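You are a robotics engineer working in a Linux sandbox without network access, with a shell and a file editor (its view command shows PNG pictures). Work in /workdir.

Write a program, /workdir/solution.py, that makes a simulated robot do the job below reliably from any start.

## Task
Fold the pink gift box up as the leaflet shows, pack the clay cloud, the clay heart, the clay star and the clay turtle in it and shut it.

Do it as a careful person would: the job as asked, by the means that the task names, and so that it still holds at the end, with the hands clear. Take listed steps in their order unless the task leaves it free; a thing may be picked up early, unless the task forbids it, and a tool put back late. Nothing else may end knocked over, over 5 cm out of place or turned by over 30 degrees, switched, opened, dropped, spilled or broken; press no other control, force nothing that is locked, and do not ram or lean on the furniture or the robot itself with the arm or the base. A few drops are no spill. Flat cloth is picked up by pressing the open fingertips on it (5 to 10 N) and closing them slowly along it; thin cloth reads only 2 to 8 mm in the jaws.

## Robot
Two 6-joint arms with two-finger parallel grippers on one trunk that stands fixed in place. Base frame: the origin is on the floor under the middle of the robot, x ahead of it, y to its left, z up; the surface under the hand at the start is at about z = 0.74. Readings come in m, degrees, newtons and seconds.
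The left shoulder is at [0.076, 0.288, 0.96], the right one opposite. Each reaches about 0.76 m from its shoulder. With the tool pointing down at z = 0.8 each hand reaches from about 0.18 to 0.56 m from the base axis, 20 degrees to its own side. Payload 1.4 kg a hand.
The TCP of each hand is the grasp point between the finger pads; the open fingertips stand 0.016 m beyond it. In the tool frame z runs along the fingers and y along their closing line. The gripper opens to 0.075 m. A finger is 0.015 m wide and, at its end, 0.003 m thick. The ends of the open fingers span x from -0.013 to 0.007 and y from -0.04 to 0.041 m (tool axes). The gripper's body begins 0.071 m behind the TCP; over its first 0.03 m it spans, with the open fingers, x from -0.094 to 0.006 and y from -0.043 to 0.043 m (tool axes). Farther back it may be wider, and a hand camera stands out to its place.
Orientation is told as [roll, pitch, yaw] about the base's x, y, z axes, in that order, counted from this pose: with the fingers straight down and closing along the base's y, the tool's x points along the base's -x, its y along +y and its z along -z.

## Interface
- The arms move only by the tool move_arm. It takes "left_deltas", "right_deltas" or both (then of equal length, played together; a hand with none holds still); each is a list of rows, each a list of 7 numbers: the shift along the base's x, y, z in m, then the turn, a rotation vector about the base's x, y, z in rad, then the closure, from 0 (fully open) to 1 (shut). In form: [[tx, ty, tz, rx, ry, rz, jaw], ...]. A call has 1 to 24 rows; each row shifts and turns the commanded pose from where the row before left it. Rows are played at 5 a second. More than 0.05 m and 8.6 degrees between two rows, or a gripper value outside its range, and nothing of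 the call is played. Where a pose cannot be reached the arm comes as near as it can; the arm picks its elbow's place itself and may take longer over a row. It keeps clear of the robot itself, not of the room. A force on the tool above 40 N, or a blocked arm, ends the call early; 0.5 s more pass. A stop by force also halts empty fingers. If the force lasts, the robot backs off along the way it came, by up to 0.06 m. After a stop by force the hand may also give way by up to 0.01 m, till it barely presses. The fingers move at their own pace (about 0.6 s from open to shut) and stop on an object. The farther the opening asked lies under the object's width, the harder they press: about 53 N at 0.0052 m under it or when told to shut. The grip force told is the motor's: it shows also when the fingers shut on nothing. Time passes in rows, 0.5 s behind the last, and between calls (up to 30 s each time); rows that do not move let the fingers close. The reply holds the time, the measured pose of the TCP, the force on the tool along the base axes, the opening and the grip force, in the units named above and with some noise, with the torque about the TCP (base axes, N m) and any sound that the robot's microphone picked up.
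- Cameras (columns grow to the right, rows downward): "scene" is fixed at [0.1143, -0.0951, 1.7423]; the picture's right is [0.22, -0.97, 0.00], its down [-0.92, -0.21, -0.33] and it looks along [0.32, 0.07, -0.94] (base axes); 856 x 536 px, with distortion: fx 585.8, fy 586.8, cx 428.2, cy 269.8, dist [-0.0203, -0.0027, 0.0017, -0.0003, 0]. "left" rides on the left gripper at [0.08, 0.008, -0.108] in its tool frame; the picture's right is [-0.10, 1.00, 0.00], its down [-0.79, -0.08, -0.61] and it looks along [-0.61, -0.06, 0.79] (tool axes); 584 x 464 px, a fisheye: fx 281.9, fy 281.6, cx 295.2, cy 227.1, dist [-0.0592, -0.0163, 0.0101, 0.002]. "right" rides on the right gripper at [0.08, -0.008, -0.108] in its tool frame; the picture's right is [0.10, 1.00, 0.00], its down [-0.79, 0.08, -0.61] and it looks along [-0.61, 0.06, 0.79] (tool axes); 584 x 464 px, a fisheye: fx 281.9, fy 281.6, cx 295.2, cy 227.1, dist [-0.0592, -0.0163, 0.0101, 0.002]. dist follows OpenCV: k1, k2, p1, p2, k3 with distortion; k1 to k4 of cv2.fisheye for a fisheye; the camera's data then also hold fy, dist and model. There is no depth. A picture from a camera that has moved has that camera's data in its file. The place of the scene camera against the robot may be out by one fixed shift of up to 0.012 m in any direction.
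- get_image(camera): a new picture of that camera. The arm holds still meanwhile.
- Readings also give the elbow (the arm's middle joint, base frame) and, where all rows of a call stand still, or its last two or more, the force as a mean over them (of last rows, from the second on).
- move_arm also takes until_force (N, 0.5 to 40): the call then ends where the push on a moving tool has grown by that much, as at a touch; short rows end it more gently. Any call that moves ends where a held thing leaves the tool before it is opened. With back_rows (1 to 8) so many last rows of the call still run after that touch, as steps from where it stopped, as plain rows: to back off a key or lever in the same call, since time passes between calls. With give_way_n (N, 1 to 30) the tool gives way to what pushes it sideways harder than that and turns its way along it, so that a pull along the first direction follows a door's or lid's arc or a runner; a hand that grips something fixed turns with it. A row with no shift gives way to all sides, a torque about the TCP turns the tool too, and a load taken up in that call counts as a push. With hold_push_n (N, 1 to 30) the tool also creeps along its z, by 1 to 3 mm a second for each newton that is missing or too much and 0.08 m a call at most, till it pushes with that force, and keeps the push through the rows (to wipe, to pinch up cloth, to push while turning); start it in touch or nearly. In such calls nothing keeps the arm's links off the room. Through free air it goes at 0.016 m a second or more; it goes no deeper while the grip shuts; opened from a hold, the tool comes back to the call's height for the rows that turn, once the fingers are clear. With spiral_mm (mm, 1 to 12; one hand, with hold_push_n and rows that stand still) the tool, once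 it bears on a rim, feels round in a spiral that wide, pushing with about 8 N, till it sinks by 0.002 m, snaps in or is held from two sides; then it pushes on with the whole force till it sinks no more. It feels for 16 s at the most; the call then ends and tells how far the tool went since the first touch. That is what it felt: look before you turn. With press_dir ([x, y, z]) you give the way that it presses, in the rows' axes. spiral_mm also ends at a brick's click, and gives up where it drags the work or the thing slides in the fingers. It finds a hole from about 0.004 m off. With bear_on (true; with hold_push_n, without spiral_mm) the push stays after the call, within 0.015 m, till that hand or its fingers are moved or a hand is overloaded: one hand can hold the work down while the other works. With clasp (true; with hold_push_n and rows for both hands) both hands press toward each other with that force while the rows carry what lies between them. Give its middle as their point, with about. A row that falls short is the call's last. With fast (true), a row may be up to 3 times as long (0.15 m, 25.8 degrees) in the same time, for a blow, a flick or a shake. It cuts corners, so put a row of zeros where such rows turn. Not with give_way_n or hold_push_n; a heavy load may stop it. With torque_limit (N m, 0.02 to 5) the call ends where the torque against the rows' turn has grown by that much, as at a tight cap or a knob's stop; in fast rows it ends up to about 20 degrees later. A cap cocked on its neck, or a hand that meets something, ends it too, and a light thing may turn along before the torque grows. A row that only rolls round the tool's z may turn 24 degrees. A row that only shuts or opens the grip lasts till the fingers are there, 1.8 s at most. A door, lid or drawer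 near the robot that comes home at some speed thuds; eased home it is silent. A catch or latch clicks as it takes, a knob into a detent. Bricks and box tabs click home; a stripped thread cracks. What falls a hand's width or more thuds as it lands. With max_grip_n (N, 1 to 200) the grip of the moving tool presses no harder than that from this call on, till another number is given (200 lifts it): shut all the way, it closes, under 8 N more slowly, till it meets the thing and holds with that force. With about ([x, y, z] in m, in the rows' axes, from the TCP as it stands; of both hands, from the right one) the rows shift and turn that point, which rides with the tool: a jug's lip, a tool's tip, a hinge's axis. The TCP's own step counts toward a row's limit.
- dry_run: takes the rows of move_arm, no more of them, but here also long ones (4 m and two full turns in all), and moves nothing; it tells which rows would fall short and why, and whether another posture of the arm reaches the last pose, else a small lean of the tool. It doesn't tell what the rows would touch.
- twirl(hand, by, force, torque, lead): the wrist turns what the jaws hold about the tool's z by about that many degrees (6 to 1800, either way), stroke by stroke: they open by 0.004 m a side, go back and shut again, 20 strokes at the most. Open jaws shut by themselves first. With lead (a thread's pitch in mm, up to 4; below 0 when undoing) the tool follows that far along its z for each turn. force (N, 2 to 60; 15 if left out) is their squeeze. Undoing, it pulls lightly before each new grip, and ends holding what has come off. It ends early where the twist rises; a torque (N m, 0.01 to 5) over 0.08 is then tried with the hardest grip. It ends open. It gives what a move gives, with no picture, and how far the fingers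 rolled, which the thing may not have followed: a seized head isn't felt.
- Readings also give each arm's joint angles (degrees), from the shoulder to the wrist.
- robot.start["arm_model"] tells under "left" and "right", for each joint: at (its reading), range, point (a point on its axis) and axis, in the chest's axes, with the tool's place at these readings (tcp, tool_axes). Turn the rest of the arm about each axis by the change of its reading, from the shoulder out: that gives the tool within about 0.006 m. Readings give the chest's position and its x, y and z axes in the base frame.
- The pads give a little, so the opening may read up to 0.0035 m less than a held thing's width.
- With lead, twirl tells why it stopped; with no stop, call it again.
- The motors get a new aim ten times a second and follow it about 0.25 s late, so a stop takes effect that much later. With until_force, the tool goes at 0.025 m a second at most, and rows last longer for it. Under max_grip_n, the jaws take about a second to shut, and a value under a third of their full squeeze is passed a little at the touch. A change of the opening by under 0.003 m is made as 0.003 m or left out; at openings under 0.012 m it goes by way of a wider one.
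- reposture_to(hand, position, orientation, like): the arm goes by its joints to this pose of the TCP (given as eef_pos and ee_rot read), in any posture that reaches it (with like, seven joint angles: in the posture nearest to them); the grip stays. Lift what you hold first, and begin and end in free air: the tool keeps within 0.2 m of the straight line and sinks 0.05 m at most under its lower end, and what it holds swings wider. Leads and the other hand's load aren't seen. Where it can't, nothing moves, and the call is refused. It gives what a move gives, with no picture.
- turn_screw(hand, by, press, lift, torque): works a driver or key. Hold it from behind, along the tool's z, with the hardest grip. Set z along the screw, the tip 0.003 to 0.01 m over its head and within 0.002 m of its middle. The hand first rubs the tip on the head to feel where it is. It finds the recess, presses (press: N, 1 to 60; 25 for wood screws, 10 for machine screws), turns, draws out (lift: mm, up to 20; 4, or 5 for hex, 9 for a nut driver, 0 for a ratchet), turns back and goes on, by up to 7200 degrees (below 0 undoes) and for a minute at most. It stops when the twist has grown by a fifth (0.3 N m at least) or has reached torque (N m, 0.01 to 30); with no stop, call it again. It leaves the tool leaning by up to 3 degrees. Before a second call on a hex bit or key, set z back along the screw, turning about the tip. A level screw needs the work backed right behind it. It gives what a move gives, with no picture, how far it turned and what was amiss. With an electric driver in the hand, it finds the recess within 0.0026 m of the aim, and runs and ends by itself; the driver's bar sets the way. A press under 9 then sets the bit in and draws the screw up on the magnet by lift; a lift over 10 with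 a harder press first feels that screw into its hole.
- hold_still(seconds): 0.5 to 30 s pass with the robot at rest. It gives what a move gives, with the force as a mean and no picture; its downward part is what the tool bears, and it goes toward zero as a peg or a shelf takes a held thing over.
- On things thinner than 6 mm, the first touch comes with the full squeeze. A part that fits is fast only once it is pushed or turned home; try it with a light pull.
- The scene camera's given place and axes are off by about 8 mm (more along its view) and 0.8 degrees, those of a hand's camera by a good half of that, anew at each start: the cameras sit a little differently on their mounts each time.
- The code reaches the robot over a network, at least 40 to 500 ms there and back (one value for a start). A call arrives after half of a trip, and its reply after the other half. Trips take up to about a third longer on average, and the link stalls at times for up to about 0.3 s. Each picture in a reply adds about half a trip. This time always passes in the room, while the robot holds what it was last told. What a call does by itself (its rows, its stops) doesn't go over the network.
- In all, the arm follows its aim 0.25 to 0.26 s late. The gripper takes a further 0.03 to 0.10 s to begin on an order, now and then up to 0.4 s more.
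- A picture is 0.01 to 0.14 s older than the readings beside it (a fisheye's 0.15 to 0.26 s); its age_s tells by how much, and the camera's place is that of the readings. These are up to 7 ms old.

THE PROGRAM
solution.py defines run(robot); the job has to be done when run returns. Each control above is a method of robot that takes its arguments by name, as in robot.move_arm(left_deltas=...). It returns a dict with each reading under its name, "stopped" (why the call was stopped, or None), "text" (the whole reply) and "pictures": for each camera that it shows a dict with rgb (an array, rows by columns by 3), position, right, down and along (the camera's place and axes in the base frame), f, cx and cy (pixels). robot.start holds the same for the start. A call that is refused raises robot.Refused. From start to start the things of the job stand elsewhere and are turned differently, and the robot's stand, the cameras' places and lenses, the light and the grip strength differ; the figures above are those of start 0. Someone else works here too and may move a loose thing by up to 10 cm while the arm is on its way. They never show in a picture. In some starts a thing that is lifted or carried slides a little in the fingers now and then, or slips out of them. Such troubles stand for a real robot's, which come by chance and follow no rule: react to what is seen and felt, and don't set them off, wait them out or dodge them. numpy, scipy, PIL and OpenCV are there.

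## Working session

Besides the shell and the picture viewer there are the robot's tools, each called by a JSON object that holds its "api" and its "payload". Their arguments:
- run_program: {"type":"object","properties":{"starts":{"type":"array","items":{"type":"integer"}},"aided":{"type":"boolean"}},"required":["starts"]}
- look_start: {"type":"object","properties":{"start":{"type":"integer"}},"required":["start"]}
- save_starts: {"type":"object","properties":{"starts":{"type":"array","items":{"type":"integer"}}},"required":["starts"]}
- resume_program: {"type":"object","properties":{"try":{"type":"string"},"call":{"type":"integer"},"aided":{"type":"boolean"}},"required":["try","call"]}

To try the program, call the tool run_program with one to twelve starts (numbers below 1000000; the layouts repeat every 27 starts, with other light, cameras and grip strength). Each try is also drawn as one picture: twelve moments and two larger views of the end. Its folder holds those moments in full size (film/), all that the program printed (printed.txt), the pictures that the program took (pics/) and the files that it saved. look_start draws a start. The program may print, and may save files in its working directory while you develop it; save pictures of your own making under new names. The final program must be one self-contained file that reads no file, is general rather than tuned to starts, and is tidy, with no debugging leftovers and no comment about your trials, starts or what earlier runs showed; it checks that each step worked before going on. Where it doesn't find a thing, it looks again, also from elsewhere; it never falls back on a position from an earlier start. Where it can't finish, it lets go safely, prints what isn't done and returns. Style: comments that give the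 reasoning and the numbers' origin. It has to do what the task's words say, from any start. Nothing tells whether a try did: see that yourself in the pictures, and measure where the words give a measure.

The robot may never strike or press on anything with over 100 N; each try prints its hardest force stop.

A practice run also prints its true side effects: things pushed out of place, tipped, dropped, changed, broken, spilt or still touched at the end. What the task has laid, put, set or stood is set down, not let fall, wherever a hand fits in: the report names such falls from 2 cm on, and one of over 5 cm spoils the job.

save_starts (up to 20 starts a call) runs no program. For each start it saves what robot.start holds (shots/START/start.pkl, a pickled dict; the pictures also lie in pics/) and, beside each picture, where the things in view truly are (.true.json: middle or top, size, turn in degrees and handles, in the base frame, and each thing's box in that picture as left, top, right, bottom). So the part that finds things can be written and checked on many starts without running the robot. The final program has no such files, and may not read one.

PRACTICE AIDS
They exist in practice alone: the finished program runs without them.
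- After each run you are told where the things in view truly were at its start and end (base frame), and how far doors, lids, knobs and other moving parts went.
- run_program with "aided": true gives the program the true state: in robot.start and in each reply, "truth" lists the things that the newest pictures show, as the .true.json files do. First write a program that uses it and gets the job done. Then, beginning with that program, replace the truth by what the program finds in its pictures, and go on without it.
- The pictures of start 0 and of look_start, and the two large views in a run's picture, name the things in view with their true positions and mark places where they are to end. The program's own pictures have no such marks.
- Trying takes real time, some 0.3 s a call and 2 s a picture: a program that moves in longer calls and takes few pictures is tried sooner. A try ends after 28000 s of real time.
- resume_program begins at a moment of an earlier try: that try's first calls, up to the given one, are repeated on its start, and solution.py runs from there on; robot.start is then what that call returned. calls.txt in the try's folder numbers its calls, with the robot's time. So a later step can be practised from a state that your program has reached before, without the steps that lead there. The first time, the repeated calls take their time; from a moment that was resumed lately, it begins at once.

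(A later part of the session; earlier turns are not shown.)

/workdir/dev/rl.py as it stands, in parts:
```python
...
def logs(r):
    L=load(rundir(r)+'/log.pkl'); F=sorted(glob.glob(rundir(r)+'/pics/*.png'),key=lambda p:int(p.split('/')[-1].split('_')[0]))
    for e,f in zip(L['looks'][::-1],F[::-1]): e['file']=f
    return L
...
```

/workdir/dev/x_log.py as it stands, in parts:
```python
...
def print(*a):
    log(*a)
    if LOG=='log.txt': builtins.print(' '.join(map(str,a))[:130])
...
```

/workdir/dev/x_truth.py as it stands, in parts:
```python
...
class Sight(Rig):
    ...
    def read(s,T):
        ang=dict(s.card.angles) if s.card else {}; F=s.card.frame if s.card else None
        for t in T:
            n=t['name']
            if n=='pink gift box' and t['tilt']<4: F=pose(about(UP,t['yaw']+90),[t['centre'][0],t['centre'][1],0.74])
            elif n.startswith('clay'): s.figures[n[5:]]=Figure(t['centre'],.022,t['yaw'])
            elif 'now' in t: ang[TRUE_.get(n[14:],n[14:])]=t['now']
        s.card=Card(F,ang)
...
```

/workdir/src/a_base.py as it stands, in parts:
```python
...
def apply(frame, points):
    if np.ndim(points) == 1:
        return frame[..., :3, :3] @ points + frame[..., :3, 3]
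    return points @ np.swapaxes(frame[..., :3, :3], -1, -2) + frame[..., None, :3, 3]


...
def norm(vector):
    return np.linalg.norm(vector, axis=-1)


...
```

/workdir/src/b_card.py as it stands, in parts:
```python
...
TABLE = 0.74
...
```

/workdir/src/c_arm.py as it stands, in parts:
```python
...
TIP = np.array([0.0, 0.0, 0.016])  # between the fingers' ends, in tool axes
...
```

View /workdir/runs/039_start0/film.png

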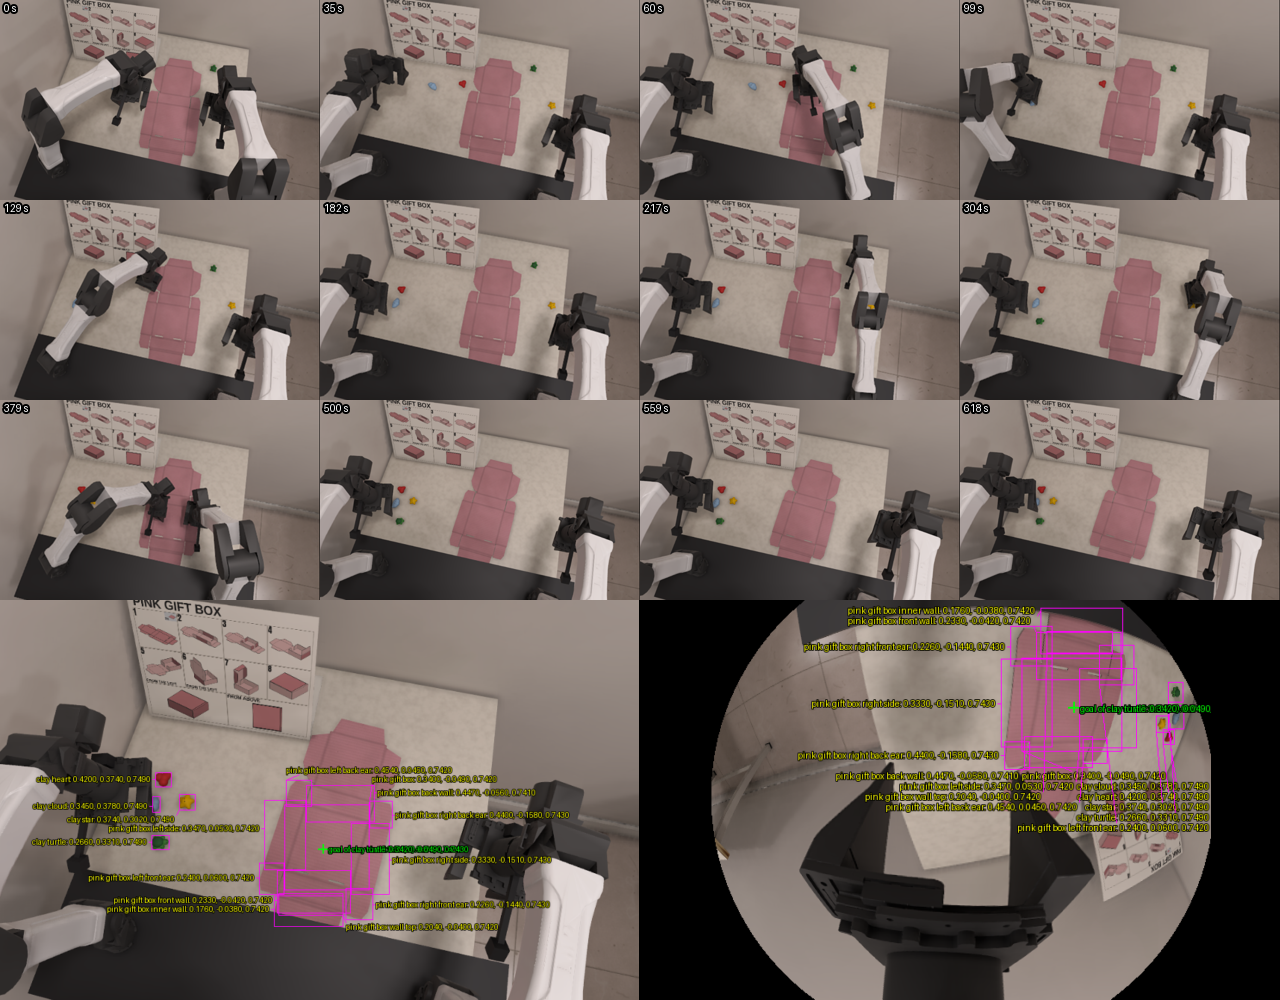

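```bash
cd /workdir
for s in 11 19 14 26 5; do echo "== $s"; grep -v "look\|state" runs/039_start$s/log.txt | sed '/raising the first/,$d' | cut -c1-150; done; sed -n '/^class Figure/,/^class Sight/p' src/d_sight.py
```

```text
== 11
STEP 0 t=0 finding the things
  figs heart [424 288][ 19 -13] star [ 633 -204][  8 -10] turtle [ 701 -272][  4 -13] cloud [454 130][17 -8]
  survey [14. -3. -1.] leaflet [0.55 0.07 0.58 0.52] left_end 0.41 [[-1.2, -0.5, -0.0, -4.4, -1.5, -1.9], [-1.3, -0.1, -0.1, -2.2, -0.4, 2.8]]
STEP 41 t=68 putting the cloud aside
  figs heart [416 291][ 11 -10] star [ 633 -204][  8 -10] turtle [ 701 -272][  4 -13] cloud [344 406][17 -4]
STEP 57 t=102 putting the star aside
Trouble in putting the star aside: the star is not in the right hand
   at 67 [('<lambda>', 2007), ('put_aside', 1910), ('carry', 1867), ('check_figure', 1890)]
  figs heart [421 292][16 -9] star [ 655 -204][ 8 -9] turtle [ 701 -271][  4 -12] cloud [344 406][17 -4]
STEP 82 t=150 putting the star aside
Trouble in putting the star aside: the star is not in the right hand
   at 90 [('<lambda>', 2007), ('put_aside', 1910), ('carry', 1867), ('check_figure', 1890)]
  figs heart [421 292][16 -9] star [ 673 -197][ 6 -9] turtle [ 701 -270][  4 -11] cloud [344 406][17 -4]
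STEP 105 t=194 putting the star aside
Trouble in putting the star aside: the star is not in the right hand
   at 114 [('<lambda>', 2007), ('put_aside', 1910), ('carry', 1867), ('check_figure', 1890)]
  figs heart [422 292][17 -9] star [ 688 -190][  7 -10] turtle [ 701 -270][  4 -11] cloud [344 406][17 -4]
STEP 129 t=239 putting the star aside
Trouble in putting the star aside: the star is not in the right hand
   at 139 [('<lambda>', 2007), ('put_aside', 1910), ('carry', 1867), ('check_figure', 1890)]
  figs heart [422 292][17 -9] star [ 705 -183][12 -8] turtle [ 701 -271][  4 -12] cloud [344 406][17 -4]
STEP 154 t=286 putting the star aside
Trouble in putting the star aside: the star is not in the right hand
   at 167 [('<lambda>', 2007), ('put_aside', 1910), ('carry', 1867), ('check_figure', 1890)]
  figs heart [422 292][17 -9] star [ 750 -209][12 -9] turtle [ 700 -270][  3 -11] cloud [344 406][17 -4]
STEP 182 t=336 putting the star aside
Not done: putting the star aside, and what follows it.
== 19
STEP 0 t=0 finding the things
  figs heart [325 317][-13  -3] star [ 473 -163][-6 10] turtle [ 364 -164][-5  7] cloud [409 212][-15   5]
  survey [-5.  6.  1.] leaflet [0.58 0.14 0.51 0.59] left_end 0.41 [[0.8, 0.2, 0.3, 2.4, -1.0, 1.1], [1.8, -0.2, 0.4, -1.0, 1.0, 0.2]]
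STEP 41 t=78 putting the cloud aside
  figs heart [322 327][-16   7] star [ 473 -163][-6 10] turtle [ 364 -164][-5  7] cloud [262 411][-17   6]
STEP 57 t=114 putting the star aside
Trouble in putting the star aside: the star is not in the left hand
   at 69 [('<lambda>', 2007), ('put_aside', 1910), ('carry', 1867), ('check_figure', 1890)]
  figs heart [327 322][-11   2] star [ 480 -170][-7  8] turtle [ 364 -166][-5  5] cloud [266 409][-13   4]
STEP 84 t=173 putting the turtle aside
  figs heart [322 326][-16   6] star [ 480 -170][-7  8] turtle [341 408][-18   6] cloud [262 411][-17   6]
STEP 100 t=208 putting the star aside
Trouble in putting the star aside: the star is not in the left hand
   at 110 [('<lambda>', 2007), ('put_aside', 1910), ('carry', 1867), ('check_figure', 1890)]
  figs heart [326 322][-12   2] star [ 472 -161][-9  8] turtle [344 400][-15  -2] cloud [264 409][-15   4]
STEP 125 t=263 putting the star aside
Trouble in putting the star aside: the star is not in the left hand
   at 134 [('<lambda>', 2007), ('put_aside', 1910), ('carry', 1867), ('check_figure', 1890)]
  figs heart [325 322][-13   2] star [ 483 -175][-10   8] turtle [344 400][-15  -2] cloud [264 409][-15   4]
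STEP 149 t=316 putting the star aside
Trouble in putting the star aside: the star is not in the left hand
   at 161 [('<lambda>', 2007), ('put_aside', 1910), ('carry', 1867), ('check_figure', 1890)]
  figs heart [325 322][-13   2] star [ 512 -182][-8  8] turtle [345 400][-14  -2] cloud [264 404][-15  -1]
STEP 176 t=374 putting the star aside
Trouble in putting the star aside: the star is not in the left hand
   at 188 [('<lambda>', 2007), ('put_aside', 1910), ('carry', 1867), ('check_figure', 1890)]
  figs heart [325 322][-13   2] star [ 516 -196][-9  9] turtle [345 400][-14  -2] cloud [264 409][-15   4]
STEP 203 t=431 putting the star aside
Not done: putting the star aside, and what follows it.
== 14
STEP 0 t=0 finding the things
  figs heart [383 245][-26  15] star [ 626 -288][-6 26] turtle [ 755 -127][-10  35] cloud [501 125][-21  19]
  survey [-10.  16.   2.] leaflet [0.54 0.08 0.63 0.52] left_end 0.41 [[3.9, 1.3, -0.2, 6.9, 0.7, 0.1], [2.3, -0.4, 0.9, -1.2, -0.4, 2.7]]
STEP 41 t=65 putting the heart aside
   GUARD
   refit 34/1
  figs heart [344 407][-33  20] star [ 626 -288][-6 26] turtle [ 755 -127][-10  35] cloud [496 121][-26  15]
STEP 57 t=97 putting the cloud aside
   !! 70 {'stopped': 'stopped in row 20 (left hand): the held thing left the tool; the commanded pose is now the measured one'}
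Trouble in putting the cloud aside: stopped in row 20 (left hand): the held thing left the tool; the commanded pose is now the measured one
   at 70 [('<lambda>', 2007), ('put_aside', 1910), ('carry', 1871), ('travel', 1290), ('move', 546), ('play', 571)]
   GUARD
   refit 212/1
  figs heart [360 396][-17   9] star [ 627 -291][-5 23] turtle [ 756 -138][-9 24] cloud [277 354][-18   6]
STEP 85 t=147 putting the turtle aside
Trouble in putting the turtle aside: the turtle is not in the right hand
   at 94 [('<lambda>', 2007), ('put_aside', 1910), ('carry', 1867), ('check_figure', 1890)]
  figs heart [352 404][-25  17] star [ 627 -290][-5 24] turtle [ 773 -130][-8 24] cloud [275 354][-20   6]
STEP 109 t=191 putting the turtle aside
Trouble in putting the turtle aside: no way to carry the turtle
   at 109 [('<lambda>', 2007), ('put_aside', 1910), ('carry', 1850), ('plan_carry', 1841)]
  figs heart [352 403][-25  16] star [ 627 -290][-5 24] turtle [ 773 -129][-8 25] cloud [275 355][-20   7]
STEP 120 t=208 putting the turtle aside
Trouble in putting the turtle aside: no way to carry the turtle
   at 120 [('<lambda>', 2007), ('put_aside', 1910), ('carry', 1850), ('plan_carry', 1841)]
  figs heart [352 404][-25  17] star [ 627 -290][-5 24] turtle [ 772 -128][-9 26] cloud [274 354][-21   6]
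STEP 131 t=224 putting the turtle aside
Trouble in putting the turtle aside: no way to carry the turtle
   at 131 [('<lambda>', 2007), ('put_aside', 1910), ('carry', 1850), ('plan_carry', 1841)]
  figs heart [351 404][-26  17] star [ 627 -290][-5 24] turtle [ 772 -127][-9 27] cloud [273 355][-22   7]
STEP 142 t=240 putting the turtle aside
Trouble in putting the turtle aside: no way to carry the turtle
   at 142 [('<lambda>', 2007), ('put_aside', 1910), ('carry', 1850), ('plan_carry', 1841)]
  figs heart [351 403][-26  16] star [ 627 -289][-5 25] turtle [ 772 -127][-9 27] cloud [273 355][-22   7]
STEP 153 t=256 putting the turtle aside
Not done: putting the turtle aside, and what follows it.
== 26
STEP 0 t=0 finding the things
  figs heart [395 130][-12   7] turtle [ 705 -382][ 1 14] cloud [341  42][-3 10] star [ 393 -376][ 2 18]
  survey [2. 7. 1.] leaflet [ 0.58 -0.02  0.51  0.44] left_end 0.39 [[1.5, 0.5, -0.1, 2.5, -0.2, 1.2], [1.1, -0.3, 0.3, -1.4, -0.3, 0.5]]
STEP 41 t=63 putting the heart aside
  figs heart [341 357][-18  13] turtle [ 705 -382][ 1 14] cloud [339  42][-5 10] star [ 393 -376][ 2 18]
STEP 57 t=93 putting the cloud aside
  figs heart [341 357][-18  13] turtle [ 705 -382][ 1 14] cloud [262 310][-16   5] star [ 393 -376][ 2 18]
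STEP 74 t=123 putting the star aside
  figs heart [341 357][-18  13] turtle [ 705 -382][ 1 14] cloud [262 310][-16   5] star [266  92][-4  5]
STEP 92 t=154 putting the star aside
  figs heart [341 357][-18  13] turtle [ 705 -382][ 1 14] cloud [262 310][-16   5] star [419 309][-13   9]
STEP 111 t=189 putting the turtle aside
  figs heart [341 357][-18  13] turtle [245  64][1 3] cloud [262 310][-16   5] star [419 309][-13   9]
STEP 132 t=227 putting the turtle aside
  figs heart [341 357][-18  13] turtle [315 111][-4 13] cloud [262 310][-16   5] star [419 309][-13   9]
STEP 148 t=253 putting the turtle aside
  figs heart [341 357][-18  13] turtle [267 206][-7 11] cloud [265 308][-13   3] star [419 309][-13   9]
STEP 168 t=290 putting the turtle aside
   !! 178 {'stopped': 'stopped in row 3 (left hand): the held thing left the tool; the commanded pose is now the measured one'}
Trouble in putting the turtle aside: stopped in row 3 (left hand): the held thing left the tool; the commanded pose is now the measured one
   at 178 [('<lambda>', 2007), ('put_aside', 1910), ('carry', 1868), ('move', 546), ('play', 571)]
  figs heart [345 354][-14  10] turtle [270 199][-5  7] cloud [266 310][-12   5] star [421 310][-11  10]
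STEP 193 t=333 putting the turtle aside
   !! 205 {'stopped': 'stopped in row 3 (left hand): the held thing left the tool; the commanded pose is now the measured one'}
Trouble in putting the turtle aside: stopped in row 3 (left hand): the held thing left the tool; the commanded pose is now the measured one
   at 205 [('<lambda>', 2007), ('put_aside', 1910), ('carry', 1868), ('move', 546), ('play', 571)]
  figs heart [344 354][-15  10] turtle [269 198][-6  7] cloud [265 311][-13   6] star [421 311][-11  11]
STEP 220 t=380 putting the turtle aside
Not done: putting the turtle aside, and what follows it.
== 5
STEP 0 t=0 finding the things
  figs heart [394 222][ 3 -7] star [ 476 -212][ 5 -3] turtle [ 543 -174][-6  5] cloud [485 319][ 1 -8]
  survey [ 5. -1. -0.] leaflet [0.56 0.19 0.6  0.64] left_end 0.41 [[0.5, 0.1, -0.1, -0.7, 0.3, -5.3], [0.2, -0.2, 0.4, -1.6, 0.7, -0.9]]
STEP 41 t=67 putting the heart aside
  figs heart [264 412][ 4 -2] star [ 476 -212][ 5 -3] turtle [ 543 -174][-6  5] cloud [479 326][-5 -1]
STEP 57 t=101 putting the turtle aside
Trouble in putting the turtle aside: the turtle is not in the right hand
   at 67 [('<lambda>', 2007), ('put_aside', 1910), ('carry', 1867), ('check_figure', 1890)]
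  figs heart [269 409][ 9 -5] star [ 472 -209][1 0] turtle [ 550 -191][-2  1] cloud [488 323][ 4 -4]
STEP 82 t=150 putting the turtle aside
  figs heart [269 409][ 9 -5] star [ 472 -209][1 0] turtle [ 263 -118][ 5 -1] cloud [488 323][ 4 -4]
STEP 103 t=184 putting the turtle aside
  figs heart [267 417][7 3] star [ 472 -209][1 0] turtle [342 409][0 6] cloud [488 323][ 4 -4]
STEP 122 t=220 putting the star aside
  figs heart [267 417][7 3] star [ 266 -115][ 4 -3] turtle [342 409][0 6] cloud [488 323][ 4 -4]
STEP 141 t=255 putting the star aside
  figs heart [267 417][7 3] star [412 410][-5 -3] turtle [340 403][-2  0] cloud [483 327][-1  0]
class Figure:
    """A clay figure as seen: its middle, the ground that it covers around that, and how unsure its place is."""
    radius = 0.024

    def __init__(self, place, ground, spread):
        self.place, self.ground, self.spread = place, ground, spread

    def awkwardness(self, yaw):
        """For jaws that close across this yaw: it is best to take it where it is narrow and its flanks are parallel."""
        along, across = (self.ground @ about(UP, yaw))[:, :2].T
        widths = [np.ptp(across[np.abs(along - middle) < 0.004]) if (np.abs(along - middle) < 0.004).any() else 0
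                  for middle in (-0.005, 0.005)]
        return (max(widths) + abs(widths[0] - widths[1])) / 0.1


Fit = collections.namedtuple("Fit", "score right wrong state covariance")


class Sight(Rig):
```

```bash
cd /workdir; cat > /tmp/a.py <<'E'
exec(open('/workdir/dev/rl.py').read())
for s in (0,5,11,14,19,26):
    r='039_start%d'%s; L=logs(r); M=L['moves']; print('==',s)
    for i,m in enumerate(M):
        if m['by'][-2:]==['carry','jaws']:
            for hand in('left','right'):
                T,F,pt,op,off=m['aim'][hand]
                if op==0 and T[2,3]<.8:
                    e=[e for e in L['looks'] if e['n']<m['n']][-1]; tip=apply(T,TIP)
                    figs=e['truth']['figs']; k=min(figs,key=lambda k:norm(figs[k]-tip)) if figs else None
                    print(m['n'],hand[0],k,'lean %.0f'%np.degrees(np.arccos(-T[2,2])),'tipz %.1f'%((tip[2]-TABLE)*1e3),'op',[round(x['r'][hand+'_opening']*1e3,1) for x in M[i:i+5]],'g',[x['r'][hand+'_gripper_force'] for x in M[i:i+3]],'Fz',[x['r'][hand+'_contact_force'][2] for x in M[i-2:i+3]])
E
python3 /tmp/a.py
```

```text
== 0
48 l cloud lean 0 tipz -1.1 op [30.4, 30.4, 30.4, 30.4, 30.4] g [11.8, 12.4, 12.2] Fz [5.6, 0.1, 0.4, 0.6, -1.1]
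67 l heart lean 0 tipz -0.8 op [33.6, 33.6, 33.6, 33.2, 33.2] g [12.3, 12.2, 12.3] Fz [5.6, -0.5, 0.9, 0.3, -1.8]
87 r turtle lean 33 tipz 1.3 op [0.0, 0.0, 0.0, 0.0, 0.0] g [12.5, 12.4, 13.2] Fz [4.0, -0.6, -0.1, -0.1, 0.9]
111 r turtle lean 33 tipz 1.0 op [30.0, 30.0, 30.0, 30.0, 30.0] g [13.2, 13.2, 13.3] Fz [4.1, -0.3, -1.0, -0.1, -1.4]
133 l turtle lean 0 tipz -0.4 op [31.6, 31.6, 31.6, 31.6, 31.6] g [8.9, 9.3, 9.0] Fz [6.1, -0.3, 0.0, -0.2, -2.1]
151 r star lean 0 tipz -3.1 op [32.0, 32.0, 32.0, 32.0, 32.0] g [10.5, 10.1, 10.6] Fz [3.9, -0.7, 0.0, -0.1, -1.2]
169 l star lean 0 tipz -1.0 op [33.2, 33.2, 33.2, 33.2, 33.2] g [11.9, 11.3, 11.7] Fz [5.0, 0.1, 0.6, 0.3, -0.9]
== 5
48 l heart lean 0 tipz -1.4 op [36.6, 36.6, 36.6, 36.6, 36.6] g [12.1, 12.8, 12.5] Fz [4.6, -0.5, 0.3, 0.0, -1.4]
66 r turtle lean 0 tipz -1.2 op [0.0, 0.0, 0.0, 0.0, 0.0] g [27.4, 27.0, 26.4] Fz [3.8, -1.2, -0.9, -0.3, 0.0]
91 r turtle lean 0 tipz -0.9 op [31.5, 31.5, 31.5, 31.5, 31.5] g [8.2, 7.8, 7.1] Fz [5.3, -0.6, 0.4, 0.0, -0.8]
113 l turtle lean 12 tipz 1.2 op [30.4, 30.4, 30.4, 30.4, 30.4] g [13.7, 13.1, 13.7] Fz [5.5, -0.4, -0.4, -0.4, -1.2]
132 r star lean 0 tipz -1.4 op [35.8, 35.8, 35.8, 35.8, 35.8] g [10.8, 10.5, 10.9] Fz [3.9, -1.2, -0.7, 0.3, -1.5]
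149 l star lean 12 tipz 1.2 op [36.6, 36.6, 36.6, 36.6, 36.6] g [11.5, 11.0, 11.2] Fz [5.5, 0.1, 0.4, 0.0, -0.8]
== 11
48 l cloud lean 0 tipz 0.0 op [35.7, 35.7, 35.7, 35.7, 35.5] g [9.0, 9.1, 8.4] Fz [6.1, -0.9, -0.5, 0.3, -2.4]
66 r star lean 33 tipz 3.3 op [0.5, 0.5, 0.5, 0.5, 0.5] g [0.0, 0.1, 0.1] Fz [5.0, -0.5, 0.2, 0.2, -1.1]
89 r star lean 33 tipz 3.3 op [0.0, 0.0, 0.0, 0.0, 0.0] g [16.1, 16.0, 16.1] Fz [5.6, 0.0, -0.4, 0.0, 0.2]
113 r star lean 41 tipz 3.9 op [0.0, 0.0, 0.0, 0.0, 0.0] g [0.1, 0.2, 0.1] Fz [5.8, 0.5, -0.1, 0.3, -0.5]
138 r star lean 41 tipz 3.9 op [0.0, 0.0, 0.0, 0.0, 0.0] g [44.8, 44.2, 44.1] Fz [7.0, -0.1, 0.1, 0.6, 0.4]
166 r star lean 41 tipz 3.9 op [0.0, 0.0, 0.0, 0.0, 0.0] g [0.1, 0.2, 0.1] Fz [6.2, 1.4, -0.3, -0.3, -0.1]
== 14
48 l heart lean 0 tipz -1.7 op [33.8, 33.8, 33.8, 33.8, 33.8] g [14.1, 13.8, 14.2] Fz [4.4, 1.0, -0.6, 0.0, -2.4]
67 l cloud lean 48 tipz 3.9 op [22.3, 22.3, 22.3, 0.0, 0.0] g [14.5, 14.4, 14.4] Fz [3.4, 0.5, -0.1, -1.2, -2.6]
93 r turtle lean 55 tipz 6.1 op [0.0, 0.0, 0.0, 0.0, 0.0] g [33.7, 34.2, 33.7] Fz [4.3, 0.9, 0.5, 2.0, 1.2]
== 19
48 l cloud lean 0 tipz -1.7 op [29.8, 29.8, 29.8, 29.8, 29.8] g [10.5, 10.4, 10.6] Fz [5.9, -0.7, 0.1, -0.1, -2.8]
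68 l star lean 41 tipz 3.7 op [0.0, 0.0, 0.0, 0.0, 30.0] g [43.9, 44.2, 44.4] Fz [5.3, 0.8, -1.1, 0.3, 0.1]
91 l turtle lean 24 tipz 2.2 op [36.5, 36.5, 36.5, 36.5, 36.5] g [9.3, 9.8, 9.9] Fz [5.2, -1.1, -0.3, -0.6, -1.3]
109 l star lean 41 tipz 2.9 op [0.0, 0.0, 0.0, 0.0, 30.0] g [37.6, 37.4, 38.1] Fz [4.7, 0.4, 0.8, 1.1, 1.0]
133 l star lean 33 tipz 2.2 op [0.0, 0.0, 0.0, 0.0, 30.0] g [20.7, 20.0, 20.9] Fz [4.8, 0.0, 0.5, -0.1, -0.4]
160 l star lean 41 tipz 3.3 op [0.0, 0.0, 0.0, 0.0, 30.0] g [12.4, 13.1, 12.5] Fz [5.6, -0.9, -0.1, 0.2, 0.2]
187 l star lean 48 tipz 3.1 op [0.0, 0.0, 0.0, 0.0, 30.0] g [44.2, 44.1, 44.8] Fz [5.4, 1.2, 0.6, 0.7, 0.8]
== 26
48 l heart lean 0 tipz -1.8 op [33.8, 33.8, 33.8, 33.8, 33.8] g [13.5, 14.0, 14.1] Fz [6.6, -0.5, 0.3, 0.0, -1.5]
64 l cloud lean 0 tipz -1.4 op [30.1, 30.1, 30.1, 30.1, 30.1] g [12.5, 12.9, 12.9] Fz [5.0, 0.0, 0.8, 0.4, -1.4]
82 r star lean 0 tipz -0.5 op [28.8, 28.8, 28.5, 28.5, 28.5] g [13.9, 13.7, 12.3] Fz [4.8, -1.1, -0.1, 0.0, -1.2]
101 l star lean 0 tipz -0.2 op [36.0, 36.0, 36.0, 36.0, 36.0] g [12.0, 11.8, 11.0] Fz [5.0, -0.8, -0.9, 0.3, -2.5]
120 r turtle lean 48 tipz 4.5 op [35.7, 35.7, 35.3, 35.3, 35.3] g [7.9, 8.1, 7.5] Fz [6.9, -0.3, 0.3, -0.3, -1.0]
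139 r turtle lean 0 tipz 0.0 op [36.6, 36.6, 36.6, 36.6, 36.6] g [13.9, 14.0, 14.1] Fz [5.7, 0.1, 0.5, -0.1, -3.1]
159 l turtle lean 0 tipz -0.8 op [31.0, 31.0, 31.0, 31.0, 31.0] g [13.8, 13.5, 13.6] Fz [4.6, 0.4, 0.1, 0.4, -2.3]
176 l turtle lean 33 tipz 3.0 op [28.2, 28.2, 12.4, 0.0, 0.0] g [8.9, 8.9, 0.0] Fz [8.3, 1.4, 5.8, 5.3, -0.8]
203 l turtle lean 33 tipz 2.7 op [30.4, 30.4, 11.8, 0.0, 0.0] g [7.5, 8.0, 0.0] Fz [7.4, 2.9, 2.5, 3.4, -1.8]
```

```bash
cd /workdir; sed -n 1,100p src/a_base.py; cat dev/ed.py dev/tj.sh dev/u4.py | cut -c1-220
```

```text
import collections
import contextlib
import itertools

import cv2
import numpy as np
from scipy import ndimage
from scipy.spatial.distance import cdist
from scipy.spatial.transform import Rotation

# ---------------------------------------------------------------------------
# Geometry. Lengths are in m, poses are 4 x 4 matrices; most functions also
# take whole arrays of them.
# ---------------------------------------------------------------------------
AHEAD, LEFT, UP = np.eye(3)
TOOL_DOWN = np.diag([-1.0, 1.0, -1.0])  # the tool's axes at roll = pitch = yaw = 0


class Trouble(Exception):
    """A step cannot go on as planned."""


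def turn(rotvec):
    return cv2.Rodrigues(np.asarray(rotvec, float))[0]


def rotvec(matrix):
    return Rotation.from_matrix(matrix).as_rotvec()


def about(axis, degrees):
    turns = Rotation.from_rotvec(np.outer(np.radians(degrees), axis))
    return turns.as_matrix().reshape(np.shape(degrees) + (3, 3))


def pose(rotation, position=(0, 0, 0)):
    out = np.zeros(np.broadcast_shapes(np.shape(rotation)[:-2], np.shape(position)[:-1]) + (4, 4))
    out[..., :3, :3], out[..., :3, 3], out[..., 3, 3] = rotation, position, 1
    return out


def shift(vector):
    return pose(np.eye(3), vector)


def inverse(frame):
    return np.linalg.inv(frame)


def apply(frame, points):
    if np.ndim(points) == 1:
        return frame[..., :3, :3] @ points + frame[..., :3, 3]
    return points @ np.swapaxes(frame[..., :3, :3], -1, -2) + frame[..., None, :3, 3]


def hinge(point, axis, degrees):
    rotation = turn(np.radians(degrees) * np.asarray(axis))
    return pose(rotation, point - rotation @ point)


def between(a, b, share):
    return pose(turn(share * rotvec(b[:3, :3] @ a[:3, :3].T)) @ a[:3, :3],
                a[:3, 3] + share * (b[:3, 3] - a[:3, 3]))


def gap(a, b):
    """Shift and turn, in the common axes, that lead from pose a to pose b."""
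    return np.concatenate([b[:3, 3] - a[:3, 3], rotvec(b[:3, :3] @ a[:3, :3].T)])


def norm(vector):
    return np.linalg.norm(vector, axis=-1)


def unit(vector):
    return np.asarray(vector, float) / norm(vector)[..., None]


def dot(a, b):
    return (a * b).sum(-1)


def sincos(degrees):
    return np.sin(np.radians(degrees)), np.cos(np.radians(degrees))


class Chain:
    """One arm: a yaw joint, three pitch joints in one upright plane, a wrist yaw and a roll."""
    REAL = [0, 1, 3, 4, 5, 6]  # the third of the seven readings belongs to no joint

    def __init__(self, model, chest):
        at = np.radians(model["at"])[self.REAL]
        points = np.array(model["point"])[self.REAL] + chest
        self.low, self.high = np.radians(model["range"])[self.REAL].T
        self.foot = points[0] * [1, 1, 0]
        # The axes of the last two joints meet in the wrist's centre.
        axes = unit(np.array(model["axis"])[self.REAL])
        wrist = points[4] + axes[4] * ((points[5] - points[4]) @ axes[4])
        self.wrist = np.array(model["tool_axes"]) @ (wrist - chest - model["tcp"])
        # Places in the arm's plane are complex numbers: outward + i * upward.
def edit(p,*pairs):
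    p='/workdir/'+p; s=open(p).read()
    for a,b in pairs:
        if isinstance(a,tuple): i=s.index(a[0]); j=s.index(a[1],i) if a[1] else len(s); s=s[:i]+b+s[j:]; continue
        assert s.count(a)==1,(p,a,s.count(a)); s=s.replace(a,b)
    open(p,'w').write(s)
A,B,C,D,E,F,G=['src/%s.py'%n for n in ('a_base','b_card','c_arm','d_sight','e_work','f_steps','g_job')]
#!/bin/sh
# tj.sh "starts" opts : twin runs, two at a time
cd /workdir; S="$1"; shift; for n in $S; do echo $n; done | xargs -P 2 -I{} sh -c "timeout 540 python dev/tj.py {} $* > /tmp/o{}.txt 2>&1; cat /tmp/o{}.txt | tail -5"
exec(open('/workdir/dev/tw.py').read())
# u4.py layout first last x y dir [key=value...]
n,first,last=map(int,sys.argv[1:4]); x,y,a=map(float,sys.argv[4:7]); kw=dict(err=.5)|{k:float(v) for k,v in (t.split('=') for t in sys.argv[7:])}
if 'seed' in kw: kw['seed']=int(kw['seed'])
verbose=kw.pop('v',0); az=kw.pop('az',90); el=kw.pop('el',10); back=int(kw.pop('n',40)); size=kw.pop('size',.45)
done=[{'left side':85},{'right side':85},{'left back ear':88},{'left front ear':84},{'right front ear':84},{'right back ear':88},{'front':40},{'front':90,'rim':89,'inner':91,'left side':(90,85),'right side':(90,85),'left
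ang={}
for d in done[:first]: ang|=d
W=Twin(n,box=place_at(x,y,a),angles=ang,figs=FAR,**kw); W.run(.5); W.start['truth']=W.truth(); J=Folder(W); t0=time.time()
if verbose:
    _m=W.move_arm
    def mv(**k):
        r=_m(**k); W.calls>=verbose and print('      ',W.calls,state(W),flat_place(W.frame()),W.contacts(.8)); return r
    W.move_arm=mv
play(W,J,first,last); print('wall',time.time()-t0); W.sheet('pics/w.jpg',calls=range(W.calls-back,W.calls+1),views=((flat_place(W.frame())[2]+az,el),),size=size)
```

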